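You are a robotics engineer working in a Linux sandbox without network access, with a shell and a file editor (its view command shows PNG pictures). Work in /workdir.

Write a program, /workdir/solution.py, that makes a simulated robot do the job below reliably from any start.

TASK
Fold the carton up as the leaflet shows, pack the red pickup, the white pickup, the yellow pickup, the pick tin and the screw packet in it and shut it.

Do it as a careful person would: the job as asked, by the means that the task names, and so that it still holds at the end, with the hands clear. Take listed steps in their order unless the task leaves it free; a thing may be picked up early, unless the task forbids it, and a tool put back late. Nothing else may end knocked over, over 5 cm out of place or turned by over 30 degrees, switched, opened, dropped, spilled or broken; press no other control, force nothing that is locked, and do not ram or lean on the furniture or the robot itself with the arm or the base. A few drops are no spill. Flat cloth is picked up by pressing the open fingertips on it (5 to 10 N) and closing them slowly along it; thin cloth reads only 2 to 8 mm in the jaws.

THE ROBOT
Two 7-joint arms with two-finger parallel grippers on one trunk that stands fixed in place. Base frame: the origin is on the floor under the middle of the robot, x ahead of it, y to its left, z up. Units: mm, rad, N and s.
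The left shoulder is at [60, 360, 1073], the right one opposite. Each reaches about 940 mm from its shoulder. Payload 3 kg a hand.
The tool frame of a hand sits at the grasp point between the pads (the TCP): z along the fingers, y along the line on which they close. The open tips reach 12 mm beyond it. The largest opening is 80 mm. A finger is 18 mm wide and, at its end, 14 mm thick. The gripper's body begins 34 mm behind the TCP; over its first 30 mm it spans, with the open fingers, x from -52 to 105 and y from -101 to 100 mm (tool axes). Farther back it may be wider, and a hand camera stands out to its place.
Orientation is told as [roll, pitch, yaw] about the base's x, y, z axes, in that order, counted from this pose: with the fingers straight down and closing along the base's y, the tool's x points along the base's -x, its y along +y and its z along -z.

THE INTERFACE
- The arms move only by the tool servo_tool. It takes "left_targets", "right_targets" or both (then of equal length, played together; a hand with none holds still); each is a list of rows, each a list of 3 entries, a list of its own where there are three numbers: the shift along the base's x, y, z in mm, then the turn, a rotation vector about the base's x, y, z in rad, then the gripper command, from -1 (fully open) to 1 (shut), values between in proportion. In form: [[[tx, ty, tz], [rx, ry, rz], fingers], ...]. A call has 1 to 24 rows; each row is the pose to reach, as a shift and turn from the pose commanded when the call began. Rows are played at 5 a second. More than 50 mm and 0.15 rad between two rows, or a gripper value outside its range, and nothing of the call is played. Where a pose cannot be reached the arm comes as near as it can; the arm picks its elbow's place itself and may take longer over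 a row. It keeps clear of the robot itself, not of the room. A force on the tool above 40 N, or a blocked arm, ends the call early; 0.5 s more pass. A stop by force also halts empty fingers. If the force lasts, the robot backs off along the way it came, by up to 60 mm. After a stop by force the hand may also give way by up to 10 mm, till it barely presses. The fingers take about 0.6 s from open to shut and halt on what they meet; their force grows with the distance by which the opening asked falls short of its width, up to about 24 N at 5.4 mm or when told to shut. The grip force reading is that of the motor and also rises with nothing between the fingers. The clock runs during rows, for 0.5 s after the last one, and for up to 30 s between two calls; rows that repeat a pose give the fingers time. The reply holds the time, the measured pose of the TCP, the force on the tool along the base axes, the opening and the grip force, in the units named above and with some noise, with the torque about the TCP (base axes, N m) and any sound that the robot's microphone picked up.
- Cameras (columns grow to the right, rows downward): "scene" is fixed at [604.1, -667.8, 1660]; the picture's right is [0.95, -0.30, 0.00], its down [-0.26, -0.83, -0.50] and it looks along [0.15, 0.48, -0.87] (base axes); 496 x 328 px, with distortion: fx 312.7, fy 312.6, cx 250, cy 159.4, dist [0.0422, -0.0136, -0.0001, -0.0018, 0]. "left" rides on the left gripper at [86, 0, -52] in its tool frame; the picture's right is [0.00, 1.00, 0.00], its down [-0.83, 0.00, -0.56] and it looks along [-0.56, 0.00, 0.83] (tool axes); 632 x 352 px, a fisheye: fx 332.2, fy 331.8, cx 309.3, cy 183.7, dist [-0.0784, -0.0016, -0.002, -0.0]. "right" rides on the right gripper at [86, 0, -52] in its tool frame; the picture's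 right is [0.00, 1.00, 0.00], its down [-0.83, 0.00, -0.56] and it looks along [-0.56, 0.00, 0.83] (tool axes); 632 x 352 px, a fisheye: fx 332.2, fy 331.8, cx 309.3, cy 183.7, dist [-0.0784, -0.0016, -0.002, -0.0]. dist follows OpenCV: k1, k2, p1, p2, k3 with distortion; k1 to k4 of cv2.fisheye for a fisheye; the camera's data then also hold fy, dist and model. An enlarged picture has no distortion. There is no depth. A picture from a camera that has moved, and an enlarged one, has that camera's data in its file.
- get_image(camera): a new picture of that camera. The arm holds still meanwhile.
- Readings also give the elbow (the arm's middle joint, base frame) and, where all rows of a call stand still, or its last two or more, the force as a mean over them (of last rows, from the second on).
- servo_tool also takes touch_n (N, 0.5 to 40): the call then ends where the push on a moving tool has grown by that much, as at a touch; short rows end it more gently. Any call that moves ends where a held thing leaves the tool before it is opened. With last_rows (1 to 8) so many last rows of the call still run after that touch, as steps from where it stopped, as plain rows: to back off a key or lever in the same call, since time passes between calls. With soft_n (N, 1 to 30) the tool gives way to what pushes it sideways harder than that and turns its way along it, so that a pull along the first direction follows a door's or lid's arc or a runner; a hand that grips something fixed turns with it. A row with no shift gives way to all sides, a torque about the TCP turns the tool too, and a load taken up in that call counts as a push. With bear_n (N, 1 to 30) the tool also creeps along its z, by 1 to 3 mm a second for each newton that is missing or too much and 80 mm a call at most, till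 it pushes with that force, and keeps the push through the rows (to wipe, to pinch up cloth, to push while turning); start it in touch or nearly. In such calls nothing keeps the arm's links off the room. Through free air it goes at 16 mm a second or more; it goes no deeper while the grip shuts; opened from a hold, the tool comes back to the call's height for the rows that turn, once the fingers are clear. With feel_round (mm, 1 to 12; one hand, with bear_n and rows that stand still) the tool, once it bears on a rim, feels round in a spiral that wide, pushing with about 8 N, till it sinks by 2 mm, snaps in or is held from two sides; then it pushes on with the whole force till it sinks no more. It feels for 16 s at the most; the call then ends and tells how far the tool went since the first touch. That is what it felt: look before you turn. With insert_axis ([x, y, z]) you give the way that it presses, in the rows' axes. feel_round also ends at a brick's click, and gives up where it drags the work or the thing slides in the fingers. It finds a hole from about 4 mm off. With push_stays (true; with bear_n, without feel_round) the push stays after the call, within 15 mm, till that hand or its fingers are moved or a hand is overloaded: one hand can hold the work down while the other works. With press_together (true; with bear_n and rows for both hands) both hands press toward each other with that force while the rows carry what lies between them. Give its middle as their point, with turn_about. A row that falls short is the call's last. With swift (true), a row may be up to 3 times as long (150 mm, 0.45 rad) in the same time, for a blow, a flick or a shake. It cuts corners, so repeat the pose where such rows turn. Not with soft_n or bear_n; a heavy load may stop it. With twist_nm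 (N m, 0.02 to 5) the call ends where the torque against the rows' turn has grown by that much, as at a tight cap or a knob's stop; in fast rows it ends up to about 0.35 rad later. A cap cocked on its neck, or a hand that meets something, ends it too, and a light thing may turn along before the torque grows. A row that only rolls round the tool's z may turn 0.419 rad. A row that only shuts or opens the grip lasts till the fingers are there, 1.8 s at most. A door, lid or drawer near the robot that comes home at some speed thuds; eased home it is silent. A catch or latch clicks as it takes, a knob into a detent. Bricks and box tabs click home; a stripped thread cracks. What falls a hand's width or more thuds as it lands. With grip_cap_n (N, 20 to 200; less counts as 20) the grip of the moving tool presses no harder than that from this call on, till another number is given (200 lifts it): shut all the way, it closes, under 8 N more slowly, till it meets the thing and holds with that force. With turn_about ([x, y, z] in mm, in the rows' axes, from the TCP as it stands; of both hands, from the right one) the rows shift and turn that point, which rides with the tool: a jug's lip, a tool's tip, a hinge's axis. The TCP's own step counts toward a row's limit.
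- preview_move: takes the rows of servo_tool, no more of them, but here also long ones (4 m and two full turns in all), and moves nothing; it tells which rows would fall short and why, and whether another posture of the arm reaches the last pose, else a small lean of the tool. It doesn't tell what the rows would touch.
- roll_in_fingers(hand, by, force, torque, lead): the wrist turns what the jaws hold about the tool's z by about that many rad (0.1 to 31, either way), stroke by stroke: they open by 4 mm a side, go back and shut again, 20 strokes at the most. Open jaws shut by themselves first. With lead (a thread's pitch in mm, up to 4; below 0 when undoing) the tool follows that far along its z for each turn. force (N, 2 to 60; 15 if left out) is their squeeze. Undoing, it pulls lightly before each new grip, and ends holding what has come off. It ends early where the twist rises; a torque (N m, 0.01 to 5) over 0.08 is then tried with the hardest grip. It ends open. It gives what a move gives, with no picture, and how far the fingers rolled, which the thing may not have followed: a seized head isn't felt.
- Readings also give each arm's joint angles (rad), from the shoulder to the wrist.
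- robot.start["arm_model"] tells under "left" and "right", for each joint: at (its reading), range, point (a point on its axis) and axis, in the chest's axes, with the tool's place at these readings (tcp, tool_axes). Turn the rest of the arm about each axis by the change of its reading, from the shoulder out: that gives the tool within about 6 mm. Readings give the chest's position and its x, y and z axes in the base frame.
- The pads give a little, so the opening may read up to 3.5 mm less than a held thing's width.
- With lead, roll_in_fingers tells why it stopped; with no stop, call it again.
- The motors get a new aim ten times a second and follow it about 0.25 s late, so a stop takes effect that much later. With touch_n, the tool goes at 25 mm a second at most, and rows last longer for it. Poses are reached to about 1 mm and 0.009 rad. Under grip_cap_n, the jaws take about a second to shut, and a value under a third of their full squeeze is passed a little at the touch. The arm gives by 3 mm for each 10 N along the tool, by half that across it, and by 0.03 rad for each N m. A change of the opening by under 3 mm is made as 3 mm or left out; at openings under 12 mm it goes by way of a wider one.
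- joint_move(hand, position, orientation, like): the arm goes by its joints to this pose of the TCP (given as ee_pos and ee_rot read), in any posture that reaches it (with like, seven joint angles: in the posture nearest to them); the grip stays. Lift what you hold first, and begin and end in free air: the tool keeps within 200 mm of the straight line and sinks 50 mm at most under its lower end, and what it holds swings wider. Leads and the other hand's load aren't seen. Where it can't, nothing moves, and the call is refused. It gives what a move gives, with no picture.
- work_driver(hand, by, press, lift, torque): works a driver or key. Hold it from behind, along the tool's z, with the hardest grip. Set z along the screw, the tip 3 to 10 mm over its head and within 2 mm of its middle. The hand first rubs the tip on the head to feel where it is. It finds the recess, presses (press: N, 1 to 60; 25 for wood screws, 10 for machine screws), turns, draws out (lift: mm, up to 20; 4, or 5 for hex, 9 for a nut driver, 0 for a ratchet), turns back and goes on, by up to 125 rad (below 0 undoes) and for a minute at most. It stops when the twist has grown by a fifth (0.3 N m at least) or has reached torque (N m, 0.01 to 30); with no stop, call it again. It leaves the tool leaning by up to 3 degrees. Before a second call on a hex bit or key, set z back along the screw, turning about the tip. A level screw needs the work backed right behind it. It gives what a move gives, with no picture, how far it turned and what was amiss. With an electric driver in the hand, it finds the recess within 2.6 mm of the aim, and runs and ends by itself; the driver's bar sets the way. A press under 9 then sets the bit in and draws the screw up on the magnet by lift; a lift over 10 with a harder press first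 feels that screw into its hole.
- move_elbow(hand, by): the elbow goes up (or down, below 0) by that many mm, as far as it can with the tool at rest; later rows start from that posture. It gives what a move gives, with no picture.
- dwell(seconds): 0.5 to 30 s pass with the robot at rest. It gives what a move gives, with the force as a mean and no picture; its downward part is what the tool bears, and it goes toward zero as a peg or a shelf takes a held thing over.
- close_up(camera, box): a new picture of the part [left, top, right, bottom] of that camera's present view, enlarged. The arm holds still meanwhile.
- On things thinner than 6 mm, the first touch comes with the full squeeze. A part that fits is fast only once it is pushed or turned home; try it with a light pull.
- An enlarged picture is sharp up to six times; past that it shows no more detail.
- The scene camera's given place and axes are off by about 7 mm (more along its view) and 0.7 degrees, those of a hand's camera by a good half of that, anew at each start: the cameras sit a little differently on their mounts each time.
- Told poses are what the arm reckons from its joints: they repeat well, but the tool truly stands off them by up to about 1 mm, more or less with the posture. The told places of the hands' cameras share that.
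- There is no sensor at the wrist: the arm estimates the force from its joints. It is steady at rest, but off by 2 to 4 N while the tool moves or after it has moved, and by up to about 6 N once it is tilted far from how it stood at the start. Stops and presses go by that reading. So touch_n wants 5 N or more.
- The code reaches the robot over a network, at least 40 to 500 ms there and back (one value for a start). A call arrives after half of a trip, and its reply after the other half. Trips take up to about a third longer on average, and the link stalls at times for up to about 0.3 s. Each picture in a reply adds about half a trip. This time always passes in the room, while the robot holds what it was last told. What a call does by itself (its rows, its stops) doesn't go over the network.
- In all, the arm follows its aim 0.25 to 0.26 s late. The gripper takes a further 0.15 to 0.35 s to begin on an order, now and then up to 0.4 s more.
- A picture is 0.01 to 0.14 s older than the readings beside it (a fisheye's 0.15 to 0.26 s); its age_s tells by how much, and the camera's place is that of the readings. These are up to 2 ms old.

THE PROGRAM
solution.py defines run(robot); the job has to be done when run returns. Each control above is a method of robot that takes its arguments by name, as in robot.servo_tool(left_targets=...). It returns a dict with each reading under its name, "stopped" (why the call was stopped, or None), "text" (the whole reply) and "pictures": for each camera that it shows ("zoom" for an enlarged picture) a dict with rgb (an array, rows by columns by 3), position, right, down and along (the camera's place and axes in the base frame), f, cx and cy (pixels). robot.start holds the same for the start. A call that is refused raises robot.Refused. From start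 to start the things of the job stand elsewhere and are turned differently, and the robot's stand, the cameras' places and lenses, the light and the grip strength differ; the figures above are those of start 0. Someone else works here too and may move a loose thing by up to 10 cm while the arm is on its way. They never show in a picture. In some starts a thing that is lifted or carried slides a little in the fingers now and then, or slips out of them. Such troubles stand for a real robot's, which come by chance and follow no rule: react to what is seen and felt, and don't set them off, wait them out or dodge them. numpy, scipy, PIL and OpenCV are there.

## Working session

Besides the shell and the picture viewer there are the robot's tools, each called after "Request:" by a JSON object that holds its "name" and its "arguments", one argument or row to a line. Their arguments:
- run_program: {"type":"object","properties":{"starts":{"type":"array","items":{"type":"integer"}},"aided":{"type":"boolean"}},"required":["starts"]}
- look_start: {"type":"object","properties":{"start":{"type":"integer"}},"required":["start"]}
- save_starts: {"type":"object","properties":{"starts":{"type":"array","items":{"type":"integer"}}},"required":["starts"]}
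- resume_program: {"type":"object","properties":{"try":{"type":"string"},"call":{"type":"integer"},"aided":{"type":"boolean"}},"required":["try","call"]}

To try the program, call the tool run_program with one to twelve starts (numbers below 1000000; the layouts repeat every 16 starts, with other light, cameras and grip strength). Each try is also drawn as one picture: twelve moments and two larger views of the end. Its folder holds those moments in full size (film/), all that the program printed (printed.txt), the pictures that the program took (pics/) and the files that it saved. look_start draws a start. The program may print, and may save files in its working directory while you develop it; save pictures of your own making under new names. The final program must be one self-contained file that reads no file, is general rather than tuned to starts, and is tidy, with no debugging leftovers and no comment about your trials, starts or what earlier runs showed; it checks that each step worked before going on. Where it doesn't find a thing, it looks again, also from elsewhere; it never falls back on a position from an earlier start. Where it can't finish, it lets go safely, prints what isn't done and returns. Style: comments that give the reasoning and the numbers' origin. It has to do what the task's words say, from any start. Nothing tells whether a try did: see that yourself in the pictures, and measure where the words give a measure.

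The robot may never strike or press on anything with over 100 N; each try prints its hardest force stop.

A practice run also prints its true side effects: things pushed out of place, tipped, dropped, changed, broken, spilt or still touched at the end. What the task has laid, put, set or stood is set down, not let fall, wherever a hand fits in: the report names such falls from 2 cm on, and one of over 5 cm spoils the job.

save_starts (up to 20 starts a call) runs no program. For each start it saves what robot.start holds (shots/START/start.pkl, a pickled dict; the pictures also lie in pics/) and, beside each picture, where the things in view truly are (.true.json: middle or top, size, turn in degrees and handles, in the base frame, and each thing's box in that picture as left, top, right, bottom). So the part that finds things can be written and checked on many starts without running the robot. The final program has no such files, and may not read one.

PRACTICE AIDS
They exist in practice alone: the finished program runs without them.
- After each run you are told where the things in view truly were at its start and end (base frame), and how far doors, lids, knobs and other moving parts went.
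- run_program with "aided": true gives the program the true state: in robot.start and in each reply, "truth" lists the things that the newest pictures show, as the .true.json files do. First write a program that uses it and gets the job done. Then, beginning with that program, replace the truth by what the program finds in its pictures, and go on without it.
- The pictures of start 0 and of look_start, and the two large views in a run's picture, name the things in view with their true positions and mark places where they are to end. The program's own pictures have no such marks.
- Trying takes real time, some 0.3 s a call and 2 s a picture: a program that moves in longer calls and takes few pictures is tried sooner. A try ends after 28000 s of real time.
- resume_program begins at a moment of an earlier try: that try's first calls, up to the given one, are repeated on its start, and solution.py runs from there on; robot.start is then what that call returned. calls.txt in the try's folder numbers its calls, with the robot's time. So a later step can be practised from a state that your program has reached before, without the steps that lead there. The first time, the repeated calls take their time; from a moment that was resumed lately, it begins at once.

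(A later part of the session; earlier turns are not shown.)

Request:
{"name": "run_program", "arguments": {
  "starts": [94,95,96,97,98,99,100,101,102,103,104,105]
}}

```text
start 94: the program ran to its end; ended at 1051 s after 530 calls; force stops 0; side effects: none; picture: runs/118_start94/film.png
truly, at the start (base frame, mm): carton middle [752.0, -220.0, 741.0], turned -179.0 degrees; red pickup middle [594.0, 105.0, 758.0], turned 90.0 degrees; carton inside top [752.0, -222.0, 743.0], turned -179.0 degrees; white pickup middle [653.0, 109.0, 758.0], turned 81.0 degrees; yellow pickup middle [711.0, 113.0, 758.0], turned 88.0 degrees; pick tin middle [782.0, 62.0, 757.0], turned 96.0 degrees; screw packet middle [787.0, 142.0, 757.0], turned 80.0 degrees; carton right side middle [641.0, -223.0, 741.0], turned to 0.0 degrees (shut 90.0, open 0.0); carton right back ear middle [644.0, -333.0, 741.0], turned to 0.0 degrees (shut 90.0, open 0.0); carton right front ear middle [638.0, -110.0, 741.0], turned to -0.0 degrees (shut 90.0, open 0.0); carton back wall middle [755.0, -331.0, 741.0], turned to -0.0 degrees (shut 90.0, open 0.0); carton right lid wing middle [657.0, -443.0, 741.0], turned to 0.0 degrees (shut 90.0, open 0.0); carton front wall middle [749.0, -109.0, 741.0], turned to -0.0 degrees (shut 90.0, open 0.0); grey t-shirt middle [715.0, 356.0, 781.0], its own corners (two of the hem, then the upper outer ends) [[579.0, 400.0, 742.0], [715.0, 374.0, 741.0], [629.0, 279.0, 743.0], [645.0, 434.0, 741.0]], the middle of its top edge [854.0, 347.0, 749.0], 13% lying open; carton wall top middle [749.0, -81.0, 741.0], turned to -0.0 degrees (shut 90.0, open 0.0); packing board middle [700.0, 108.0, 744.0], turned 86.0 degrees
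truly, at the end (base frame, mm): carton middle [627.0, -129.0, 741.0], turned 180.0 degrees; red pickup middle [582.0, -100.0, 752.0], turned 89.0 degrees; carton inside top [627.0, -131.0, 743.0], turned 180.0 degrees; white pickup middle [623.0, -99.0, 752.0], turned 89.0 degrees; yellow pickup middle [663.0, -101.0, 752.0], turned 89.0 degrees; pick tin middle [652.0, -175.0, 751.0], turned 136.0 degrees; screw packet middle [587.0, -171.0, 751.0], turned 90.0 degrees; packing board middle [700.0, 108.0, 744.0], turned 86.0 degrees; grey t-shirt middle [715.0, 356.0, 781.0], its own corners (two of the hem, then the upper outer ends) [[579.0, 400.0, 742.0], [715.0, 374.0, 741.0], [629.0, 279.0, 743.0], [645.0, 434.0, 741.0]], the middle of its top edge [854.0, 347.0, 749.0], 13% lying open; carton wall top middle [628.0, -46.0, 791.0], turned to 88.6 degrees (shut 90.0, open 0.0); carton right front ear middle [570.0, -45.0, 766.0], turned to 89.6 degrees (shut 90.0, open 0.0); carton front wall middle [628.0, -42.0, 766.0], turned to 89.4 degrees (shut 90.0, open 0.0); carton inner wall middle [628.0, -49.0, 767.0], turned to 90.6 degrees (shut 90.0, open 0.0); carton right side middle [541.0, -129.0, 766.0], turned to 89.4 degrees (shut 90.0, open 0.0); carton right lid wing middle [547.0, -133.0, 770.0], turned to 96.7 degrees (shut 90.0, open 0.0); carton lid middle [627.0, -136.0, 789.0], turned to 93.3 degrees (shut 90.0, open 0.0)
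truly, parts that move: carton right side turns from 90 (shut) to 0 (open) degrees: 0 at the start, 0 to 141 on the way, 89.4 at the end; carton right back ear turns from 90 (shut) to 0 (open) degrees: 0 at the start, -8.6 to 163.3 on the way, 89.5 at the end; carton right front ear turns from 90 (shut) to 0 (open) degrees: -0 at the start, -8.5 to 127.6 on the way, 89.6 at the end; carton back wall turns from 90 (shut) to 0 (open) degrees: -0 at the start, -0.4 to 90.6 on the way, 87.5 at the end; carton right lid wing turns from 90 (shut) to 0 (open) degrees: 0 at the start, -2.6 to 170.5 on the way, 96.7 at the end; carton front wall turns from 90 (shut) to 0 (open) degrees: -0 at the start, -0.5 to 93.9 on the way, 89.4 at the end; carton wall top turns from 90 (shut) to 0 (open) degrees: -0 at the start, -0.6 to 98.5 on the way, 88.6 at the end; carton left side turns from 90 (shut) to 0 (open) degrees: 0 at the start, -0.1 to 144.3 on the way, 90.8 at the end
Trouble with packing the red pickup: it is not in the fingers.
The carton is folded, packed and shut.

start 95: the program ran to its end; ended at 1331 s after 548 calls; force stops 0; side effects: none; picture: runs/118_start95/film.png
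truly, at the start (base frame, mm): carton middle [699.0, -319.0, 741.0], turned 163.0 degrees; red pickup middle [829.0, 23.0, 758.0], turned -86.0 degrees; carton inside top [699.0, -321.0, 743.0], turned 163.0 degrees; white pickup middle [771.0, 15.0, 758.0], turned -95.0 degrees; yellow pickup middle [713.0, 7.0, 758.0], turned -88.0 degrees; pick tin middle [640.0, 54.0, 757.0], turned -80.0 degrees; screw packet middle [639.0, -26.0, 757.0], turned -96.0 degrees; carton right side middle [593.0, -287.0, 741.0], turned to 0.0 degrees (shut 90.0, open 0.0); carton right back ear middle [561.0, -393.0, 741.0], turned to 0.0 degrees (shut 90.0, open 0.0); carton right front ear middle [626.0, -179.0, 741.0], turned to -0.0 degrees (shut 90.0, open 0.0); carton back wall middle [667.0, -426.0, 741.0], turned to -0.0 degrees (shut 90.0, open 0.0); carton front wall middle [732.0, -213.0, 741.0], turned to -0.0 degrees (shut 90.0, open 0.0); carton right lid wing middle [538.0, -500.0, 741.0], turned to 0.0 degrees (shut 90.0, open 0.0); carton wall top middle [740.0, -186.0, 741.0], turned to -0.0 degrees (shut 90.0, open 0.0); grey t-shirt middle [715.0, 306.0, 781.0], its own corners (two of the hem, then the upper outer ends) [[579.0, 350.0, 742.0], [715.0, 324.0, 741.0], [629.0, 229.0, 743.0], [645.0, 385.0, 741.0]], the middle of its top edge [854.0, 297.0, 749.0], 13% lying open; carton inner wall middle [748.0, -160.0, 741.0], turned to 0.0 degrees (shut 90.0, open 0.0)
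truly, at the end (base frame, mm): carton middle [629.0, -173.0, 741.0], turned 180.0 degrees; red pickup middle [582.0, -144.0, 752.0], turned -90.0 degrees; carton inside top [629.0, -174.0, 743.0], turned 180.0 degrees; white pickup middle [623.0, -141.0, 752.0], turned -90.0 degrees; yellow pickup middle [663.0, -144.0, 752.0], turned -90.0 degrees; pick tin middle [651.0, -218.0, 751.0], turned -40.0 degrees; screw packet middle [588.0, -213.0, 751.0], turned -90.0 degrees; grey t-shirt middle [715.0, 306.0, 781.0], its own corners (two of the hem, then the upper outer ends) [[579.0, 350.0, 742.0], [715.0, 324.0, 741.0], [629.0, 229.0, 743.0], [645.0, 385.0, 741.0]], the middle of its top edge [854.0, 297.0, 749.0], 13% lying open; carton wall top middle [629.0, -89.0, 791.0], turned to 87.9 degrees (shut 90.0, open 0.0); packing board middle [724.0, 13.0, 744.0], turned -90.0 degrees; carton front wall middle [629.0, -86.0, 766.0], turned to 89.4 degrees (shut 90.0, open 0.0); carton right back ear middle [569.0, -256.0, 766.0], turned to 89.5 degrees (shut 90.0, open 0.0); carton inner wall middle [629.0, -93.0, 767.0], turned to 91.2 degrees (shut 90.0, open 0.0); carton back wall middle [628.0, -260.0, 766.0], turned to 87.6 degrees (shut 90.0, open 0.0); carton left back ear middle [687.0, -256.0, 766.0], turned to 89.5 degrees (shut 90.0, open 0.0)
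truly, parts that move: carton right side turns from 90 (shut) to 0 (open) degrees: 0 at the start, 0 to 140.3 on the way, 90.1 at the end; carton right back ear turns from 90 (shut) to 0 (open) degrees: 0 at the start, -7.6 to 163.7 on the way, 89.5 at the end; carton right front ear turns from 90 (shut) to 0 (open) degrees: -0 at the start, -7.4 to 128.9 on the way, 89.6 at the end; carton back wall turns from 90 (shut) to 0 (open) degrees: -0 at the start, -0.6 to 90.7 on the way, 87.6 at the end; carton front wall turns from 90 (shut) to 0 (open) degrees: -0 at the start, -0.1 to 94 on the way, 89.4 at the end; carton right lid wing turns from 90 (shut) to 0 (open) degrees: 0 at the start, -0.1 to 170.9 on the way, 97.8 at the end; carton wall top turns from 90 (shut) to 0 (open) degrees: -0 at the start, -0.5 to 98.9 on the way, 87.9 at the end; carton inner wall turns from 90 (shut) to 0 (open) degrees: 0 at the start, 0 to 106.7 on the way, 91.2 at the end
The carton is folded, packed and shut.

start 96: the program ran to its end; ended at 1333 s after 568 calls; force stops 0; side effects: none; picture: runs/118_start96/film.png
truly, at the start (base frame, mm): carton middle [710.0, -218.0, 741.0], turned -169.0 degrees; red pickup middle [886.0, 119.0, 758.0], turned -84.0 degrees; carton inside top [711.0, -220.0, 743.0], turned -169.0 degrees; white pickup middle [829.0, 109.0, 758.0], turned -93.0 degrees; yellow pickup middle [771.0, 100.0, 758.0], turned -86.0 degrees; pick tin middle [696.0, 144.0, 757.0], turned -78.0 degrees; screw packet middle [698.0, 64.0, 757.0], turned -94.0 degrees; carton right side middle [601.0, -239.0, 741.0], turned to 0.0 degrees (shut 90.0, open 0.0); carton right back ear middle [622.0, -348.0, 741.0], turned to 0.0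 degrees (shut 90.0, open 0.0); grey t-shirt middle [715.0, 356.0, 781.0], its own corners (two of the hem, then the upper outer ends) [[579.0, 400.0, 742.0], [715.0, 374.0, 741.0], [629.0, 279.0, 743.0], [645.0, 434.0, 741.0]], the middle of its top edge [854.0, 347.0, 749.0], 13% lying open; carton right front ear middle [580.0, -128.0, 741.0], turned to -0.0 degrees (shut 90.0, open 0.0); carton back wall middle [731.0, -328.0, 741.0], turned to -0.0 degrees (shut 90.0, open 0.0); carton front wall middle [690.0, -109.0, 741.0], turned to -0.0 degrees (shut 90.0, open 0.0); carton right lid wing middle [652.0, -454.0, 741.0], turned to 0.0 degrees (shut 90.0, open 0.0); carton wall top middle [685.0, -82.0, 741.0], turned to -0.0 degrees (shut 90.0, open 0.0); carton inner wall middle [680.0, -55.0, 741.0], turned to -0.0 degrees (shut 90.0, open 0.0)
truly, at the end (base frame, mm): carton middle [626.0, -129.0, 741.0], turned -179.0 degrees; red pickup middle [585.0, -101.0, 752.0], turned -89.0 degrees; carton inside top [626.0, -130.0, 743.0], turned -179.0 degrees; white pickup middle [624.0, -98.0, 752.0], turned -89.0 degrees; yellow pickup middle [665.0, -100.0, 752.0], turned -89.0 degrees; pick tin middle [655.0, -174.0, 751.0], turned -38.0 degrees; screw packet middle [587.0, -172.0, 751.0], turned -93.0 degrees; grey t-shirt middle [715.0, 356.0, 781.0], its own corners (two of the hem, then the upper outer ends) [[579.0, 400.0, 742.0], [715.0, 374.0, 741.0], [629.0, 279.0, 743.0], [645.0, 434.0, 741.0]], the middle of its top edge [854.0, 347.0, 749.0], 13% lying open; carton wall top middle [625.0, -45.0, 791.0], turned to 88.6 degrees (shut 90.0, open 0.0); carton front wall middle [625.0, -42.0, 766.0], turned to 89.4 degrees (shut 90.0, open 0.0);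 carton inner wall middle [625.0, -49.0, 767.0], turned to 90.5 degrees (shut 90.0, open 0.0); packing board middle [775.0, 108.0, 744.0], turned -88.0 degrees; carton right side middle [539.0, -130.0, 766.0], turned to 90.2 degrees (shut 90.0, open 0.0); carton right lid wing middle [546.0, -134.0, 770.0], turned to 97.1 degrees (shut 90.0, open 0.0); carton lid middle [626.0, -136.0, 789.0], turned to 93.6 degrees (shut 90.0, open 0.0); carton right back ear middle [568.0, -213.0, 766.0], turned to 89.4 degrees (shut 90.0, open 0.0)
truly, parts that move: carton right side turns from 90 (shut) to 0 (open) degrees: 0 at the start, 0 to 141 on the way, 90.2 at the end; carton right back ear turns from 90 (shut) to 0 (open) degrees: 0 at the start, -8.7 to 162.5 on the way, 89.4 at the end; carton right front ear turns from 90 (shut) to 0 (open) degrees: -0 at the start, -8.6 to 127.3 on the way, 89.6 at the end; carton back wall turns from 90 (shut) to 0 (open) degrees: -0 at the start, -0.6 to 90.6 on the way, 87.5 at the end; carton front wall turns from 90 (shut) to 0 (open) degrees: -0 at the start, -0.5 to 94 on the way, 89.4 at the end; carton right lid wing turns from 90 (shut) to 0 (open) degrees: 0 at the start, 0 to 170.1 on the way, 97.1 at the end; carton wall top turns from 90 (shut) to 0 (open) degrees: -0 at the start, -0.5 to 98.3 on the way, 88.6 at the end; carton inner wall turns from 90 (shut) to 0 (open) degrees: -0 at the start, -0 to 109.8 on the way, 90.5 at the end
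The carton is folded, packed and shut.

start 97: the program ran to its end; ended at 1146 s after 558 calls; force stops 0; side effects: none; picture: runs/118_start97/film.png
truly, at the start (base frame, mm): carton middle [738.0, -274.0, 741.0], turned 164.0 degrees; red pickup middle [874.0, 105.0, 758.0], turned -84.0 degrees; carton inside top [738.0, -276.0, 743.0], turned 164.0 degrees; white pickup middle [816.0, 95.0, 758.0], turned -93.0 degrees; yellow pickup middle [759.0, 86.0, 758.0], turned -86.0 degrees; pick tin middle [683.0, 130.0, 757.0], turned -78.0 degrees; screw packet middle [686.0, 50.0, 757.0], turned -94.0 degrees; grey t-shirt middle [765.0, 306.0, 781.0], its own corners (two of the hem, then the upper outer ends) [[629.0, 350.0, 742.0], [765.0, 324.0, 741.0], [679.0, 229.0, 743.0], [695.0, 384.0, 741.0]], the middle of its top edge [904.0, 297.0, 749.0], 13% lying open; carton right side middle [631.0, -244.0, 741.0], turned to 0.0 degrees (shut 90.0, open 0.0); carton right back ear middle [601.0, -350.0, 741.0], turned to 0.0 degrees (shut 90.0, open 0.0); carton right front ear middle [663.0, -136.0, 741.0], turned to -0.0 degrees (shut 90.0, open 0.0); packing board middle [769.0, 92.0, 744.0], turned -88.0 degrees; carton right lid wing middle [580.0, -458.0, 741.0], turned to 0.0 degrees (shut 90.0, open 0.0); carton back wall middle [708.0, -381.0, 741.0], turned to -0.0 degrees (shut 90.0, open 0.0); carton front wall middle [769.0, -167.0, 741.0], turned to -0.0 degrees (shut 90.0, open 0.0); carton wall top middle [777.0, -141.0, 741.0], turned to -0.0 degrees (shut 90.0, open 0.0)
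truly, at the end (base frame, mm): carton middle [681.0, -125.0, 741.0], turned 180.0 degrees; red pickup middle [640.0, -97.0, 752.0], turned -91.0 degrees; carton inside top [681.0, -127.0, 743.0], turned 180.0 degrees; white pickup middle [680.0, -95.0, 752.0], turned -90.0 degrees; yellow pickup middle [720.0, -96.0, 752.0], turned -90.0 degrees; pick tin middle [711.0, -171.0, 751.0], turned -38.0 degrees; screw packet middle [641.0, -171.0, 751.0], turned -93.0 degrees; grey t-shirt middle [765.0, 306.0, 781.0], its own corners (two of the hem, then the upper outer ends) [[629.0, 350.0, 742.0], [765.0, 324.0, 741.0], [679.0, 229.0, 743.0], [695.0, 384.0, 741.0]], the middle of its top edge [904.0, 297.0, 749.0], 13% lying open; carton wall top middle [681.0, -42.0, 791.0], turned to 88.7 degrees (shut 90.0, open 0.0); carton front wall middle [681.0, -39.0, 766.0], turned to 89.4 degrees (shut 90.0, open 0.0); packing board middle [769.0, 92.0, 744.0], turned -88.0 degrees; carton inner wall middle [681.0, -46.0, 767.0], turned to 90.4 degrees (shut 90.0, open 0.0); carton lid flap middle [681.0, -50.0, 769.0], turned to 86.5 degrees (shut 90.0, open 0.0); carton right side middle [595.0, -125.0, 766.0], turned to 90.9 degrees (shut 90.0, open 0.0); carton right lid wing middle [601.0, -129.0, 771.0], turned to 97.0 degrees (shut 90.0, open 0.0); carton lid middle [681.0, -133.0, 790.0], turned to 93.1 degrees (shut 90.0, open 0.0)
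truly, parts that move: carton right side turns from 90 (shut) to 0 (open) degrees: 0 at the start, 0 to 141 on the way, 90.9 at the end; carton right back ear turns from 90 (shut) to 0 (open) degrees: 0 at the start, -8.6 to 163.9 on the way, 89.5 at the end; carton right front ear turns from 90 (shut) to 0 (open) degrees: -0 at the start, -8.5 to 127.2 on the way, 89.6 at the end; carton right lid wing turns from 90 (shut) to 0 (open) degrees: 0 at the start, 0 to 170.4 on the way, 97 at the end; carton back wall turns from 90 (shut) to 0 (open) degrees: -0 at the start, -0.2 to 90.6 on the way, 87.5 at the end; carton front wall turns from 90 (shut) to 0 (open) degrees: -0 at the start, -0.5 to 94.4 on the way, 89.4 at the end; carton wall top turns from 90 (shut) to 0 (open) degrees: -0 at the start, -0.5 to 98.6 on the way, 88.7 at the end; carton inner wall turns from 90 (shut) to 0 (open) degrees: -0 at the start, -0 to 108.9 on the way, 90.4 at the end
The carton is folded, packed and shut.

start 98: the program ran to its end; ended at 1257 s after 608 calls; force stops 0; side effects: none; picture: runs/118_start98/film.png
truly, at the start (base frame, mm): carton middle [692.0, -174.0, 741.0], turned -158.0 degrees; red pickup middle [610.0, 201.0, 758.0], turned 90.0 degrees; carton inside top [692.0, -175.0, 743.0], turned -158.0 degrees; white pickup middle [668.0, 205.0, 758.0], turned 81.0 degrees; yellow pickup middle [727.0, 209.0, 758.0], turned 88.0 degrees; pick tin middle [797.0, 158.0, 757.0], turned 96.0 degrees; screw packet middle [803.0, 238.0, 757.0], turned 80.0 degrees; carton right side middle [589.0, -215.0, 741.0], turned to 0.0 degrees (shut 90.0, open 0.0); carton right back ear middle [630.0, -318.0, 741.0], turned to 0.0 degrees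 (shut 90.0, open 0.0); carton right front ear middle [546.0, -111.0, 741.0], turned to -0.0 degrees (shut 90.0, open 0.0); packing board middle [715.0, 204.0, 744.0], turned 86.0 degrees; carton back wall middle [733.0, -277.0, 741.0], turned to -0.0 degrees (shut 90.0, open 0.0); carton front wall middle [650.0, -71.0, 741.0], turned to -0.0 degrees (shut 90.0, open 0.0); carton right lid wing middle [681.0, -416.0, 741.0], turned to 0.0 degrees (shut 90.0, open 0.0); carton wall top middle [639.0, -45.0, 741.0], turned to -0.0 degrees (shut 90.0, open 0.0); grey t-shirt middle [715.0, 456.0, 781.0], its own corners (two of the hem, then the upper outer ends) [[579.0, 500.0, 742.0], [715.0, 474.0, 741.0], [629.0, 379.0, 743.0], [645.0, 534.0, 741.0]], the middle of its top edge [854.0, 447.0, 749.0], 13% lying open
truly, at the end (base frame, mm): carton middle [627.0, -130.0, 741.0], turned -180.0 degrees; red pickup middle [583.0, -105.0, 752.0], turned 91.0 degrees; carton inside top [627.0, -131.0, 743.0], turned -180.0 degrees; white pickup middle [626.0, -98.0, 752.0], turned 90.0 degrees; yellow pickup middle [663.0, -101.0, 752.0], turned 90.0 degrees; pick tin middle [653.0, -175.0, 751.0], turned 137.0 degrees; screw packet middle [587.0, -172.0, 751.0], turned 89.0 degrees; packing board middle [715.0, 204.0, 744.0], turned 86.0 degrees; carton wall top middle [626.0, -46.0, 790.0], turned to 91.0 degrees (shut 90.0, open 0.0); carton front wall middle [626.0, -43.0, 766.0], turned to 89.4 degrees (shut 90.0, open 0.0); carton inner wall middle [627.0, -50.0, 766.0], turned to 88.2 degrees (shut 90.0, open 0.0); grey t-shirt middle [715.0, 456.0, 781.0], its own corners (two of the hem, then the upper outer ends) [[579.0, 500.0, 742.0], [715.0, 474.0, 741.0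], [629.0, 379.0, 743.0], [645.0, 534.0, 741.0]], the middle of its top edge [854.0, 447.0, 749.0], 13% lying open; carton right side middle [540.0, -130.0, 766.0], turned to 89.7 degrees (shut 90.0, open 0.0); carton right lid wing middle [547.0, -134.0, 771.0], turned to 97.0 degrees (shut 90.0, open 0.0); carton lid middle [627.0, -137.0, 790.0], turned to 92.9 degrees (shut 90.0, open 0.0); carton right back ear middle [568.0, -213.0, 766.0], turned to 89.4 degrees (shut 90.0, open 0.0)
truly, parts that move: carton right side turns from 90 (shut) to 0 (open) degrees: 0 at the start, 0 to 140.5 on the way, 89.7 at the end; carton right back ear turns from 90 (shut) to 0 (open) degrees: 0 at the start, -7.7 to 162.5 on the way, 89.4 at the end; carton right front ear turns from 90 (shut) to 0 (open) degrees: -0 at the start, -7.5 to 130.3 on the way, 89.6 at the end; carton back wall turns from 90 (shut) to 0 (open) degrees: -0 at the start, -1.1 to 90.6 on the way, 87.5 at the end; carton front wall turns from 90 (shut) to 0 (open) degrees: -0 at the start, -1.9 to 94.5 on the way, 89.4 at the end; carton right lid wing turns from 90 (shut) to 0 (open) degrees: 0 at the start, -0.4 to 169.8 on the way, 97 at the end; carton wall top turns from 90 (shut) to 0 (open) degrees: -0 at the start, -0.6 to 98.8 on the way, 91 at the end; carton inner wall turns from 90 (shut) to 0 (open) degrees: -0 at the start, -0 to 107.3 on the way, 88.2 at the end
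Trouble with packing the red pickup: it slipped out of the fingers.
Trouble with packing the pick tin: it is not in the fingers.
Trouble with packing the white pickup: it slipped out of the fingers.
The carton is folded, packed and shut.

start 99: the program ran to its end; ended at 1215 s after 534 calls; force stops 0; side effects: none; picture: runs/118_start99/film.png
truly, at the start (base frame, mm): carton middle [742.0, -175.0, 741.0], turned 173.0 degrees; red pickup middle [619.0, 231.0, 758.0], turned 77.0 degrees; carton inside top [742.0, -177.0, 743.0], turned 173.0 degrees; white pickup middle [677.0, 221.0, 758.0], turned 68.0 degrees; yellow pickup middle [734.0, 211.0, 758.0], turned 75.0 degrees; pick tin middle [791.0, 145.0, 757.0], turned 83.0 degrees; screw packet middle [815.0, 221.0, 757.0], turned 67.0 degrees; carton right side middle [632.0, -161.0, 741.0], turned to 0.0 degrees (shut 90.0, open 0.0); carton right front ear middle [646.0, -49.0, 741.0], turned to -0.0 degrees (shut 90.0, open 0.0); carton right back ear middle [618.0, -271.0, 741.0], turned to 0.0 degrees (shut 90.0, open 0.0); carton front wall middle [756.0, -64.0, 741.0], turned to -0.0 degrees (shut 90.0, open 0.0); carton wall top middle [760.0, -37.0, 741.0], turned to -0.0 degrees (shut 90.0, open 0.0); carton back wall middle [728.0, -285.0, 741.0], turned to -0.0 degrees (shut 90.0, open 0.0); carton inner wall middle [763.0, -10.0, 741.0], turned to 0.0 degrees (shut 90.0, open 0.0); carton right lid wing middle [614.0, -381.0, 741.0], turned to 0.0 degrees (shut 90.0, open 0.0); carton left side middle [852.0, -189.0, 741.0], turned to 0.0 degrees (shut 90.0, open 0.0)
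truly, at the end (base frame, mm): carton middle [628.0, -129.0, 741.0], turned 180.0 degrees; red pickup middle [582.0, -101.0, 752.0], turned 89.0 degrees; carton inside top [628.0, -131.0, 743.0], turned 180.0 degrees; white pickup middle [622.0, -100.0, 752.0], turned 90.0 degrees; yellow pickup middle [662.0, -103.0, 752.0], turned 90.0 degrees; pick tin middle [652.0, -175.0, 751.0], turned 122.0 degrees; screw packet middle [587.0, -172.0, 751.0], turned 90.0 degrees; packing board middle [722.0, 209.0, 744.0], turned 73.0 degrees; carton wall top middle [628.0, -46.0, 791.0], turned to 90.5 degrees (shut 90.0, open 0.0); carton right front ear middle [570.0, -46.0, 766.0], turned to 89.6 degrees (shut 90.0, open 0.0); carton front wall middle [628.0, -42.0, 766.0], turned to 89.4 degrees (shut 90.0, open 0.0); carton inner wall middle [628.0, -50.0, 766.0], turned to 88.7 degrees (shut 90.0, open 0.0); grey t-shirt middle [715.0, 456.0, 781.0], its own corners (two of the hem, then the upper outer ends) [[579.0, 500.0, 742.0], [715.0, 474.0, 741.0], [629.0, 379.0, 743.0], [645.0, 534.0, 741.0]], the middle of its top edge [854.0, 447.0, 749.0], 13% lying open; carton right side middle [541.0, -129.0, 766.0], turned to 89.4 degrees (shut 90.0, open 0.0); carton right lid wing middle [548.0, -133.0, 770.0], turned to 97.9 degrees (shut 90.0, open 0.0); carton lid middle [628.0, -136.0, 789.0], turned to 93.3 degrees (shut 90.0, open 0.0)
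truly, parts that move: carton right side turns from 90 (shut) to 0 (open) degrees: 0 at the start, 0 to 140.8 on the way, 89.4 at the end; carton right front ear turns from 90 (shut) to 0 (open) degrees: -0 at the start, -8.1 to 122.2 on the way, 89.6 at the end; carton right back ear turns from 90 (shut) to 0 (open) degrees: 0 at the start, -8.2 to 162.2 on the way, 89.5 at the end; carton front wall turns from 90 (shut) to 0 (open) degrees: -0 at the start, -0.4 to 93.9 on the way, 89.4 at the end; carton wall top turns from 90 (shut) to 0 (open) degrees: -0 at the start, -0.6 to 98.6 on the way, 90.5 at the end; carton back wall turns from 90 (shut) to 0 (open) degrees: -0 at the start, -0.3 to 90.6 on the way, 87.5 at the end; carton inner wall turns from 90 (shut) to 0 (open) degrees: 0 at the start, 0 to 108.7 on the way, 88.7 at the end; carton right lid wing turns from 90 (shut) to 0 (open) degrees: 0 at the start, -0.2 to 171.2 on the way, 97.9 at the end
Trouble with packing the white pickup: it is not in the fingers.
The carton is folded, packed and shut.

start 100: the program ran to its end; ended at 1218 s after 561 calls; force stops 0; side effects: none; picture: runs/118_start100/film.png
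truly, at the start (base frame, mm): carton middle [731.0, -166.0, 741.0], turned -164.0 degrees; red pickup middle [822.0, 235.0, 758.0], turned -70.0 degrees; carton inside top [732.0, -167.0, 743.0], turned -164.0 degrees; white pickup middle [768.0, 212.0, 758.0], turned -79.0 degrees; yellow pickup middle [714.0, 188.0, 758.0], turned -72.0 degrees; pick tin middle [630.0, 213.0, 757.0], turned -64.0 degrees; screw packet middle [652.0, 136.0, 757.0], turned -80.0 degrees; carton right side middle [625.0, -197.0, 741.0], turned to 0.0 degrees (shut 90.0, open 0.0); carton right back ear middle [656.0, -303.0, 741.0], turned to 0.0 degrees (shut 90.0, open 0.0); carton right front ear middle [593.0, -89.0, 741.0], turned to -0.0 degrees (shut 90.0, open 0.0); carton front wall middle [700.0, -59.0, 741.0], turned to -0.0 degrees (shut 90.0, open 0.0); carton back wall middle [763.0, -272.0, 741.0], turned to -0.0 degrees (shut 90.0, open 0.0); packing board middle [723.0, 197.0, 744.0], turned -74.0 degrees; carton wall top middle [692.0, -32.0, 741.0], turned to -0.0 degrees (shut 90.0, open 0.0); carton inner wall middle [684.0, -6.0, 741.0], turned to 0.0 degrees (shut 90.0, open 0.0); grey t-shirt middle [715.0, 456.0, 781.0], its own corners (two of the hem, then the upper outer ends) [[579.0, 500.0, 742.0], [715.0, 474.0, 741.0], [629.0, 379.0, 743.0], [645.0, 535.0, 741.0]], the middle of its top edge [854.0, 447.0, 749.0], 13% lying open
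truly, at the end (base frame, mm): carton middle [630.0, -129.0, 741.0], turned -180.0 degrees; red pickup middle [584.0, -102.0, 752.0], turned -90.0 degrees; carton inside top [630.0, -131.0, 743.0], turned -180.0 degrees; white pickup middle [624.0, -101.0, 752.0], turned -90.0 degrees; yellow pickup middle [671.0, -123.0, 752.0], turned -90.0 degrees; pick tin middle [654.0, -178.0, 759.0], turned -23.0 degrees; screw packet middle [590.0, -172.0, 751.0], turned -90.0 degrees; packing board middle [723.0, 197.0, 744.0], turned -74.0 degrees; carton wall top middle [630.0, -46.0, 791.0], turned to 89.4 degrees (shut 90.0, open 0.0); carton front wall middle [630.0, -42.0, 766.0], turned to 89.4 degrees (shut 90.0, open 0.0); carton inner wall middle [630.0, -50.0, 766.0], turned to 89.7 degrees (shut 90.0, open 0.0); grey t-shirt middle [715.0, 456.0, 781.0], its own corners (two of the hem, then the upper outer ends) [[579.0, 500.0, 742.0], [715.0, 474.0, 741.0], [629.0, 379.0, 743.0], [645.0, 535.0, 741.0]], the middle of its top edge [854.0, 447.0, 749.0], 13% lying open; carton right side middle [543.0, -129.0, 766.0], turned to 89.4 degrees (shut 90.0, open 0.0); carton right lid wing middle [551.0, -134.0, 770.0], turned to 97.2 degrees (shut 90.0, open 0.0); carton lid middle [630.0, -136.0, 789.0], turned to 93.5 degrees (shut 90.0, open 0.0); carton right back ear middle [571.0, -213.0, 766.0], turned to 89.5 degrees (shut 90.0, open 0.0)
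truly, parts that move: carton right side turns from 90 (shut) to 0 (open) degrees: 0 at the start, 0 to 138.5 on the way, 89.4 at the end; carton right back ear turns from 90 (shut) to 0 (open) degrees: 0 at the start, -4.9 to 162.9 on the way, 89.5 at the end; carton right front ear turns from 90 (shut) to 0 (open) degrees: -0 at the start, -4.8 to 127.1 on the way, 89.6 at the end; carton front wall turns from 90 (shut) to 0 (open) degrees: -0 at the start, -1.5 to 93.9 on the way, 89.4 at the end; carton back wall turns from 90 (shut) to 0 (open) degrees: -0 at the start, -0.5 to 90.6 on the way, 87.5 at the end; carton wall top turns from 90 (shut) to 0 (open) degrees: -0 at the start, -0.6 to 98.8 on the way, 89.4 at the end; carton inner wall turns from 90 (shut) to 0 (open) degrees: 0 at the start, 0 to 108.5 on the way, 89.7 at the end; carton right lid wing turns from 90 (shut) to 0 (open) degrees: 0 at the start, 0 to 170.8 on the way, 97.2 at the end
The carton is folded, packed and shut.

start 101: the program ran to its end; ended at 1254 s after 533 calls; force stops 0; side effects: none; picture: runs/118_start101/film.png
truly, at the start (base frame, mm): carton middle [711.0, -220.0, 741.0], turned 172.0 degrees; red pickup middle [826.0, 85.0, 758.0], turned -105.0 degrees; carton inside top [711.0, -221.0, 743.0], turned 172.0 degrees; white pickup middle [769.0, 97.0, 758.0], turned -114.0 degrees; yellow pickup middle [711.0, 108.0, 758.0], turned -107.0 degrees; pick tin middle [656.0, 176.0, 757.0], turned -99.0 degrees; screw packet middle [630.0, 100.0, 757.0], turned -115.0 degrees; carton right back ear middle [585.0, -314.0, 741.0], turned to 0.0 degrees (shut 90.0, open 0.0); carton right side middle [601.0, -204.0, 741.0], turned to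 0.0 degrees (shut 90.0, open 0.0); grey t-shirt middle [715.0, 356.0, 781.0], its own corners (two of the hem, then the upper outer ends) [[579.0, 400.0, 742.0], [715.0, 374.0, 741.0], [629.0, 279.0, 743.0], [645.0, 434.0, 741.0]], the middle of its top edge [854.0, 347.0, 749.0], 13% lying open; carton right lid wing middle [580.0, -424.0, 741.0], turned to 0.0 degrees (shut 90.0, open 0.0); carton back wall middle [695.0, -330.0, 741.0], turned to -0.0 degrees (shut 90.0, open 0.0); carton right front ear middle [617.0, -93.0, 741.0], turned to -0.0 degrees (shut 90.0, open 0.0); carton lid middle [680.0, -435.0, 741.0], turned to 0.0 degrees (shut 90.0, open 0.0); packing board middle [724.0, 110.0, 744.0], turned -109.0 degrees; carton front wall middle [727.0, -110.0, 741.0], turned to -0.0 degrees (shut 90.0, open 0.0)
truly, at the end (base frame, mm): carton middle [626.0, -128.0, 741.0], turned -180.0 degrees; red pickup middle [585.0, -102.0, 752.0], turned -90.0 degrees; carton inside top [626.0, -130.0, 743.0], turned -180.0 degrees; white pickup middle [625.0, -100.0, 752.0], turned -90.0 degrees; yellow pickup middle [665.0, -100.0, 752.0], turned -90.0 degrees; pick tin middle [655.0, -174.0, 751.0], turned -59.0 degrees; screw packet middle [590.0, -171.0, 751.0], turned -89.0 degrees; grey t-shirt middle [715.0, 356.0, 781.0], its own corners (two of the hem, then the upper outer ends) [[579.0, 400.0, 742.0], [715.0, 374.0, 741.0], [629.0, 279.0, 743.0], [645.0, 434.0, 741.0]], the middle of its top edge [854.0, 347.0, 749.0], 13% lying open; carton wall top middle [625.0, -44.0, 790.0], turned to 90.8 degrees (shut 90.0, open 0.0); packing board middle [724.0, 110.0, 744.0], turned -109.0 degrees; carton front wall middle [625.0, -41.0, 766.0], turned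 to 89.4 degrees (shut 90.0, open 0.0); carton inner wall middle [625.0, -48.0, 766.0], turned to 88.4 degrees (shut 90.0, open 0.0); carton right side middle [539.0, -128.0, 766.0], turned to 90.7 degrees (shut 90.0, open 0.0); carton right lid wing middle [546.0, -133.0, 770.0], turned to 97.6 degrees (shut 90.0, open 0.0); carton lid middle [626.0, -135.0, 789.0], turned to 93.8 degrees (shut 90.0, open 0.0); carton right back ear middle [567.0, -212.0, 766.0], turned to 89.5 degrees (shut 90.0, open 0.0)
truly, parts that move: carton right back ear turns from 90 (shut) to 0 (open) degrees: 0 at the start, -8.3 to 163.4 on the way, 89.5 at the end; carton right side turns from 90 (shut) to 0 (open) degrees: 0 at the start, 0 to 140.8 on the way, 90.7 at the end; carton right lid wing turns from 90 (shut) to 0 (open) degrees: 0 at the start, 0 to 170.4 on the way, 97.6 at the end; carton back wall turns from 90 (shut) to 0 (open) degrees: -0 at the start, -0.3 to 90.7 on the way, 87.6 at the end; carton right front ear turns from 90 (shut) to 0 (open) degrees: -0 at the start, -8.1 to 127.6 on the way, 89.6 at the end; carton lid turns from 90 (shut) to 0 (open) degrees: 0 at the start, -3.1 to 93.8 on the way, 93.8 at the end; carton front wall turns from 90 (shut) to 0 (open) degrees: -0 at the start, -0.3 to 93.6 on the way, 89.4 at the end; carton left side turns from 90 (shut) to 0 (open) degrees: 0 at the start, -0.1 to 143.9 on the way, 91 at the end
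The carton is folded, packed and shut.

start 102: the program ran to its end; ended at 1177 s after 586 calls; force stops 0; side effects: none; picture: runs/118_start102/film.png
truly, at the start (base frame, mm): carton middle [697.0, -190.0, 741.0], turned -150.0 degrees; red pickup middle [822.0, 212.0, 758.0], turned -70.0 degrees; carton inside top [697.0, -192.0, 743.0], turned -150.0 degrees; white pickup middle [769.0, 189.0, 758.0], turned -79.0 degrees; yellow pickup middle [715.0, 166.0, 758.0], turned -72.0 degrees; pick tin middle [631.0, 190.0, 757.0], turned -64.0 degrees; screw packet middle [653.0, 113.0, 757.0], turned -80.0 degrees; carton right side middle [601.0, -247.0, 741.0], turned to 0.0 degrees (shut 90.0, open 0.0); carton right back ear middle [657.0, -342.0, 741.0], turned to 0.0 degrees (shut 90.0, open 0.0); carton back wall middle [753.0, -286.0, 741.0], turned to -0.0 degrees (shut 90.0, open 0.0); carton right front ear middle [544.0, -149.0, 741.0], turned to -0.0 degrees (shut 90.0, open 0.0); carton right lid wing middle [721.0, -432.0, 741.0], turned to 0.0 degrees (shut 90.0, open 0.0); carton front wall middle [640.0, -94.0, 741.0], turned to -0.0 degrees (shut 90.0, open 0.0); carton lid middle [806.0, -378.0, 741.0], turned to 0.0 degrees (shut 90.0, open 0.0); carton wall top middle [626.0, -70.0, 741.0], turned to -0.0 degrees (shut 90.0, open 0.0); carton left side middle [792.0, -134.0, 741.0], turned to 0.0 degrees (shut 90.0, open 0.0)
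truly, at the end (base frame, mm): carton middle [628.0, -123.0, 741.0], turned -179.0 degrees; red pickup middle [585.0, -99.0, 752.0], turned -89.0 degrees; carton inside top [628.0, -124.0, 743.0], turned -179.0 degrees; white pickup middle [626.0, -98.0, 752.0], turned -90.0 degrees; yellow pickup middle [666.0, -100.0, 752.0], turned -90.0 degrees; pick tin middle [655.0, -173.0, 751.0], turned -24.0 degrees; screw packet middle [590.0, -171.0, 751.0], turned -90.0 degrees; packing board middle [724.0, 174.0, 744.0], turned -74.0 degrees; carton wall top middle [627.0, -39.0, 791.0], turned to 88.3 degrees (shut 90.0, open 0.0); carton front wall middle [627.0, -36.0, 766.0], turned to 89.4 degrees (shut 90.0, open 0.0); carton inner wall middle [627.0, -43.0, 767.0], turned to 90.9 degrees (shut 90.0, open 0.0); grey t-shirt middle [715.0, 456.0, 781.0], its own corners (two of the hem, then the upper outer ends) [[579.0, 500.0, 742.0], [715.0, 474.0, 741.0], [629.0, 379.0, 743.0], [645.0, 535.0, 741.0]], the middle of its top edge [854.0, 447.0, 749.0], 13% lying open; carton right side middle [542.0, -123.0, 766.0], turned to 90.9 degrees (shut 90.0, open 0.0); carton right lid wing middle [548.0, -128.0, 770.0], turned to 96.9 degrees (shut 90.0, open 0.0); carton lid middle [628.0, -130.0, 789.0], turned to 93.7 degrees (shut 90.0, open 0.0); carton right back ear middle [570.0, -207.0, 766.0], turned to 89.5 degrees (shut 90.0, open 0.0)
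truly, parts that move: carton right side turns from 90 (shut) to 0 (open) degrees: 0 at the start, 0 to 143.2 on the way, 90.9 at the end; carton right back ear turns from 90 (shut) to 0 (open) degrees: 0 at the start, -12.2 to 164.1 on the way, 89.5 at the end; carton back wall turns from 90 (shut) to 0 (open) degrees: -0 at the start, -0.5 to 90.7 on the way, 87.5 at the end; carton right front ear turns from 90 (shut) to 0 (open) degrees: -0 at the start, -12.1 to 118.9 on the way, 89.6 at the end; carton right lid wing turns from 90 (shut) to 0 (open) degrees: 0 at the start, 0 to 170.3 on the way, 96.9 at the end; carton front wall turns from 90 (shut) to 0 (open) degrees: -0 at the start, -0.4 to 92.4 on the way, 89.4 at the end; carton lid turns from 90 (shut) to 0 (open) degrees: 0 at the start, -3.3 to 93.7 on the way, 93.7 at the end; carton wall top turns from 90 (shut) to 0 (open) degrees: -0 at the start, -0.5 to 98.6 on the way, 88.3 at the end
Trouble with packing the white pickup: it slipped out of the fingers.
Trouble with packing the red pickup: it slipped out of the fingers.
The carton is folded, packed and shut.

start 103: the program ran to its end; ended at 1159 s after 555 calls; force stops 0; side effects: none; picture: runs/118_start103/film.png
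truly, at the start (base frame, mm): carton middle [696.0, -274.0, 741.0], turned -154.0 degrees; red pickup middle [820.0, 140.0, 758.0], turned -87.0 degrees; carton inside top [697.0, -276.0, 743.0], turned -154.0 degrees; white pickup middle [762.0, 134.0, 758.0], turned -96.0 degrees; yellow pickup middle [704.0, 127.0, 758.0], turned -89.0 degrees; pick tin middle [631.0, 174.0, 757.0], turned -81.0 degrees; screw packet middle [629.0, 94.0, 757.0], turned -97.0 degrees; carton right front ear middle [548.0, -220.0, 741.0], turned to -0.0 degrees (shut 90.0, open 0.0); carton wall top middle [636.0, -148.0, 741.0], turned to -0.0 degrees (shut 90.0, open 0.0); carton inner wall middle [624.0, -124.0, 741.0], turned to 0.0 degrees (shut 90.0, open 0.0); carton front wall middle [648.0, -174.0, 741.0], turned to -0.0 degrees (shut 90.0, open 0.0); carton right side middle [596.0, -322.0, 741.0], turned to 0.0 degrees (shut 90.0, open 0.0); grey t-shirt middle [715.0, 356.0, 781.0], its own corners (two of the hem, then the upper outer ends) [[579.0, 400.0, 742.0], [715.0, 374.0, 741.0], [629.0, 279.0, 743.0], [645.0, 434.0, 741.0]], the middle of its top edge [854.0, 347.0, 749.0], 13% lying open; carton left front ear middle [748.0, -125.0, 741.0], turned to -0.0 degrees (shut 90.0, open 0.0); packing board middle [715.0, 133.0, 744.0], turned -91.0 degrees; carton left side middle [796.0, -226.0, 741.0], turned to 0.0 degrees (shut 90.0, open 0.0)
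truly, at the end (base frame, mm): carton middle [625.0, -127.0, 741.0], turned -180.0 degrees; red pickup middle [584.0, -101.0, 752.0], turned -90.0 degrees; carton inside top [625.0, -129.0, 743.0], turned -180.0 degrees; white pickup middle [624.0, -96.0, 752.0], turned -90.0 degrees; yellow pickup middle [664.0, -104.0, 752.0], turned -89.0 degrees; pick tin middle [653.0, -173.0, 751.0], turned -41.0 degrees; screw packet middle [586.0, -172.0, 751.0], turned -93.0 degrees; packing board middle [715.0, 133.0, 744.0], turned -91.0 degrees; grey t-shirt middle [715.0, 356.0, 781.0], its own corners (two of the hem, then the upper outer ends) [[579.0, 400.0, 742.0], [715.0, 374.0, 741.0], [629.0, 279.0, 743.0], [645.0, 434.0, 741.0]], the middle of its top edge [854.0, 347.0, 749.0], 13% lying open; carton wall top middle [625.0, -44.0, 790.0], turned to 90.6 degrees (shut 90.0, open 0.0); carton front wall middle [625.0, -40.0, 766.0], turned to 89.4 degrees (shut 90.0, open 0.0); carton inner wall middle [625.0, -47.0, 766.0], turned to 88.6 degrees (shut 90.0, open 0.0); carton right side middle [539.0, -127.0, 766.0], turned to 90.9 degrees (shut 90.0, open 0.0); carton right lid wing middle [546.0, -132.0, 770.0], turned to 97.6 degrees (shut 90.0, open 0.0); carton lid middle [625.0, -134.0, 789.0], turned to 93.6 degrees (shut 90.0, open 0.0); carton right back ear middle [567.0, -211.0, 766.0], turned to 89.9 degrees (shut 90.0, open 0.0)
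truly, parts that move: carton right front ear turns from 90 (shut) to 0 (open) degrees: -0 at the start, -9.2 to 128.3 on the way, 89.6 at the end; carton wall top turns from 90 (shut) to 0 (open) degrees: -0 at the start, -0.6 to 98.7 on the way, 90.6 at the end; carton inner wall turns from 90 (shut) to 0 (open) degrees: 0 at the start, 0 to 107.9 on the way, 88.6 at the end; carton front wall turns from 90 (shut) to 0 (open) degrees: -0 at the start, -0.4 to 93.8 on the way, 89.4 at the end; carton right side turns from 90 (shut) to 0 (open) degrees: 0 at the start, 0 to 141.4 on the way, 90.9 at the end; carton left front ear turns from 90 (shut) to 0 (open) degrees: -0 at the start, -17.3 to 117.7 on the way, 89.6 at the end; carton left side turns from 90 (shut) to 0 (open) degrees: 0 at the start, -0.1 to 144.4 on the way, 91 at the end; carton back wall turns from 90 (shut) to 0 (open) degrees: -0 at the start, -0.6 to 90.6 on the way, 87.5 at the end
Trouble with packing the yellow pickup: it slipped out of the fingers.
The carton is folded, packed and shut.

start 104: the program ran to its end; ended at 1252 s after 560 calls; force stops 0; side effects: none; picture: runs/118_start104/film.png
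truly, at the start (base frame, mm): carton middle [721.0, -164.0, 741.0], turned 173.0 degrees; red pickup middle [840.0, 157.0, 758.0], turned -94.0 degrees; carton inside top [720.0, -166.0, 743.0], turned 173.0 degrees; white pickup middle [781.0, 157.0, 758.0], turned -103.0 degrees; yellow pickup middle [723.0, 157.0, 758.0], turned -96.0 degrees; pick tin middle [656.0, 213.0, 757.0], turned -88.0 degrees; screw packet middle [645.0, 133.0, 757.0], turned -104.0 degrees; carton right back ear middle [596.0, -259.0, 741.0], turned to 0.0 degrees (shut 90.0, open 0.0); carton back wall middle [706.0, -274.0, 741.0], turned to -0.0 degrees (shut 90.0, open 0.0); carton right side middle [610.0, -150.0, 741.0], turned to 0.0 degrees (shut 90.0, open 0.0); carton right lid wing middle [592.0, -370.0, 741.0], turned to 0.0 degrees (shut 90.0, open 0.0); carton lid middle [692.0, -380.0, 741.0], turned to 0.0 degrees (shut 90.0, open 0.0); packing board middle [735.0, 161.0, 744.0], turned -98.0 degrees; grey t-shirt middle [715.0, 456.0, 781.0], its own corners (two of the hem, then the upper outer ends) [[579.0, 500.0, 742.0], [715.0, 474.0, 741.0], [629.0, 379.0, 743.0], [645.0, 534.0, 741.0]], the middle of its top edge [854.0, 447.0, 749.0], 13% lying open; carton left back ear middle [816.0, -288.0, 741.0], turned to 0.0 degrees (shut 90.0, open 0.0); carton right front ear middle [625.0, -38.0, 741.0], turned to -0.0 degrees (shut 90.0, open 0.0)
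truly, at the end (base frame, mm): carton middle [632.0, -127.0, 741.0], turned -180.0 degrees; red pickup middle [585.0, -99.0, 752.0], turned -90.0 degrees; carton inside top [632.0, -129.0, 743.0], turned -180.0 degrees; white pickup middle [626.0, -98.0, 752.0], turned -90.0 degrees; yellow pickup middle [666.0, -98.0, 752.0], turned -90.0 degrees; pick tin middle [654.0, -173.0, 751.0], turned -47.0 degrees; screw packet middle [593.0, -169.0, 751.0], turned -91.0 degrees; packing board middle [735.0, 161.0, 744.0], turned -98.0 degrees; carton wall top middle [631.0, -44.0, 791.0], turned to 86.7 degrees (shut 90.0, open 0.0); carton front wall middle [631.0, -40.0, 766.0], turned to 89.4 degrees (shut 90.0, open 0.0); carton inner wall middle [631.0, -48.0, 767.0], turned to 92.5 degrees (shut 90.0, open 0.0); grey t-shirt middle [715.0, 456.0, 781.0], its own corners (two of the hem, then the upper outer ends) [[579.0, 500.0, 742.0], [715.0, 474.0, 741.0], [629.0, 379.0, 743.0], [645.0, 534.0, 741.0]], the middle of its top edge [854.0, 447.0, 749.0], 13% lying open; carton right side middle [545.0, -127.0, 766.0], turned to 90.1 degrees (shut 90.0, open 0.0); carton right lid wing middle [552.0, -131.0, 772.0], turned to 97.4 degrees (shut 90.0, open 0.0); carton lid middle [632.0, -134.0, 791.0], turned to 92.3 degrees (shut 90.0, open 0.0); carton right back ear middle [573.0, -211.0, 766.0], turned to 89.4 degrees (shut 90.0, open 0.0)
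truly, parts that move: carton right back ear turns from 90 (shut) to 0 (open) degrees: 0 at the start, -8.2 to 162.2 on the way, 89.4 at the end; carton back wall turns from 90 (shut) to 0 (open) degrees: -0 at the start, -0.3 to 90.7 on the way, 87.4 at the end; carton right side turns from 90 (shut) to 0 (open) degrees: 0 at the start, 0 to 140.8 on the way, 90.1 at the end; carton right lid wing turns from 90 (shut) to 0 (open) degrees: 0 at the start, 0 to 170.3 on the way, 97.4 at the end; carton lid turns from 90 (shut) to 0 (open) degrees: 0 at the start, -3.1 to 92.3 on the way, 92.3 at the end; carton left back ear turns from 90 (shut) to 0 (open) degrees: 0 at the start, -16.1 to 163 on the way, 89.5 at the end; carton right front ear turns from 90 (shut) to 0 (open) degrees: -0 at the start, -8.1 to 127.3 on the way, 89.6 at the end; carton left lid wing turns from 90 (shut) to 0 (open) degrees: 0 at the start, -1.1 to 169.3 on the way, 96.7 at the end
The carton is folded, packed and shut.

start 105: the program ran to its end; ended at 1185 s after 550 calls; force stops 0; side effects: none; picture: runs/118_start105/film.png
truly, at the start (base frame, mm): carton middle [722.0, -211.0, 741.0], turned -162.0 degrees; red pickup middle [820.0, 116.0, 758.0], turned -74.0 degrees; carton inside top [722.0, -212.0, 743.0], turned -162.0 degrees; white pickup middle [765.0, 96.0, 758.0], turned -83.0 degrees; yellow pickup middle [710.0, 77.0, 758.0], turned -76.0 degrees; pick tin middle [628.0, 107.0, 757.0], turned -68.0 degrees; screw packet middle [644.0, 28.0, 757.0], turned -84.0 degrees; grey t-shirt middle [715.0, 356.0, 781.0], its own corners (two of the hem, then the upper outer ends) [[579.0, 400.0, 742.0], [715.0, 374.0, 741.0], [629.0,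 279.0, 743.0], [645.0, 434.0, 741.0]], the middle of its top edge [854.0, 347.0, 749.0], 13% lying open; carton right front ear middle [581.0, -139.0, 741.0], turned to -0.0 degrees (shut 90.0, open 0.0); carton right side middle [616.0, -246.0, 741.0], turned to 0.0 degrees (shut 90.0, open 0.0); carton front wall middle [687.0, -105.0, 741.0], turned to -0.0 degrees (shut 90.0, open 0.0); carton wall top middle [678.0, -79.0, 741.0], turned to -0.0 degrees (shut 90.0, open 0.0); carton inner wall middle [669.0, -53.0, 741.0], turned to -0.0 degrees (shut 90.0, open 0.0); carton right back ear middle [651.0, -351.0, 741.0], turned to 0.0 degrees (shut 90.0, open 0.0); packing board middle [720.0, 85.0, 744.0], turned -78.0 degrees; carton back wall middle [757.0, -317.0, 741.0], turned to -0.0 degrees (shut 90.0, open 0.0)
truly, at the end (base frame, mm): carton middle [625.0, -129.0, 741.0], turned -180.0 degrees; red pickup middle [584.0, -102.0, 752.0], turned -89.0 degrees; carton inside top [625.0, -131.0, 743.0], turned -180.0 degrees; white pickup middle [624.0, -99.0, 752.0], turned -90.0 degrees; yellow pickup middle [664.0, -101.0, 752.0], turned -89.0 degrees; pick tin middle [654.0, -175.0, 751.0], turned -28.0 degrees; screw packet middle [585.0, -171.0, 751.0], turned -87.0 degrees; grey t-shirt middle [715.0, 356.0, 781.0], its own corners (two of the hem, then the upper outer ends) [[579.0, 400.0, 742.0], [715.0, 374.0, 741.0], [629.0, 279.0, 743.0], [645.0, 434.0, 741.0]], the middle of its top edge [854.0, 347.0, 749.0], 13% lying open; carton wall top middle [625.0, -45.0, 791.0], turned to 90.0 degrees (shut 90.0, open 0.0); packing board middle [720.0, 85.0, 744.0], turned -78.0 degrees; carton front wall middle [625.0, -42.0, 766.0], turned to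 89.4 degrees (shut 90.0, open 0.0); carton inner wall middle [625.0, -49.0, 766.0], turned to 89.2 degrees (shut 90.0, open 0.0); carton right side middle [539.0, -129.0, 766.0], turned to 90.8 degrees (shut 90.0, open 0.0); carton right lid wing middle [545.0, -133.0, 771.0], turned to 97.3 degrees (shut 90.0, open 0.0); carton lid middle [625.0, -136.0, 789.0], turned to 93.2 degrees (shut 90.0, open 0.0); carton right back ear middle [567.0, -212.0, 766.0], turned to 89.5 degrees (shut 90.0, open 0.0)
truly, parts that move: carton right front ear turns from 90 (shut) to 0 (open) degrees: -0 at the start, -7.7 to 128.9 on the way, 89.6 at the end; carton right side turns from 90 (shut) to 0 (open) degrees: 0 at the start, 0 to 140.6 on the way, 90.8 at the end; carton front wall turns from 90 (shut) to 0 (open) degrees: -0 at the start, -1.5 to 94.1 on the way, 89.4 at the end; carton wall top turns from 90 (shut) to 0 (open) degrees: -0 at the start, -0.6 to 98.8 on the way, 90 at the end; carton inner wall turns from 90 (shut) to 0 (open) degrees: -0 at the start, -0 to 107.3 on the way, 89.2 at the end; carton right back ear turns from 90 (shut) to 0 (open) degrees: 0 at the start, -7.8 to 163.8 on the way, 89.5 at the end; carton back wall turns from 90 (shut) to 0 (open) degrees: -0 at the start, -0.7 to 90.7 on the way, 87.5 at the end; carton left side turns from 90 (shut) to 0 (open) degrees: 0 at the start, -0.1 to 142.4 on the way, 91 at the end
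The carton is folded, packed and shut.
```

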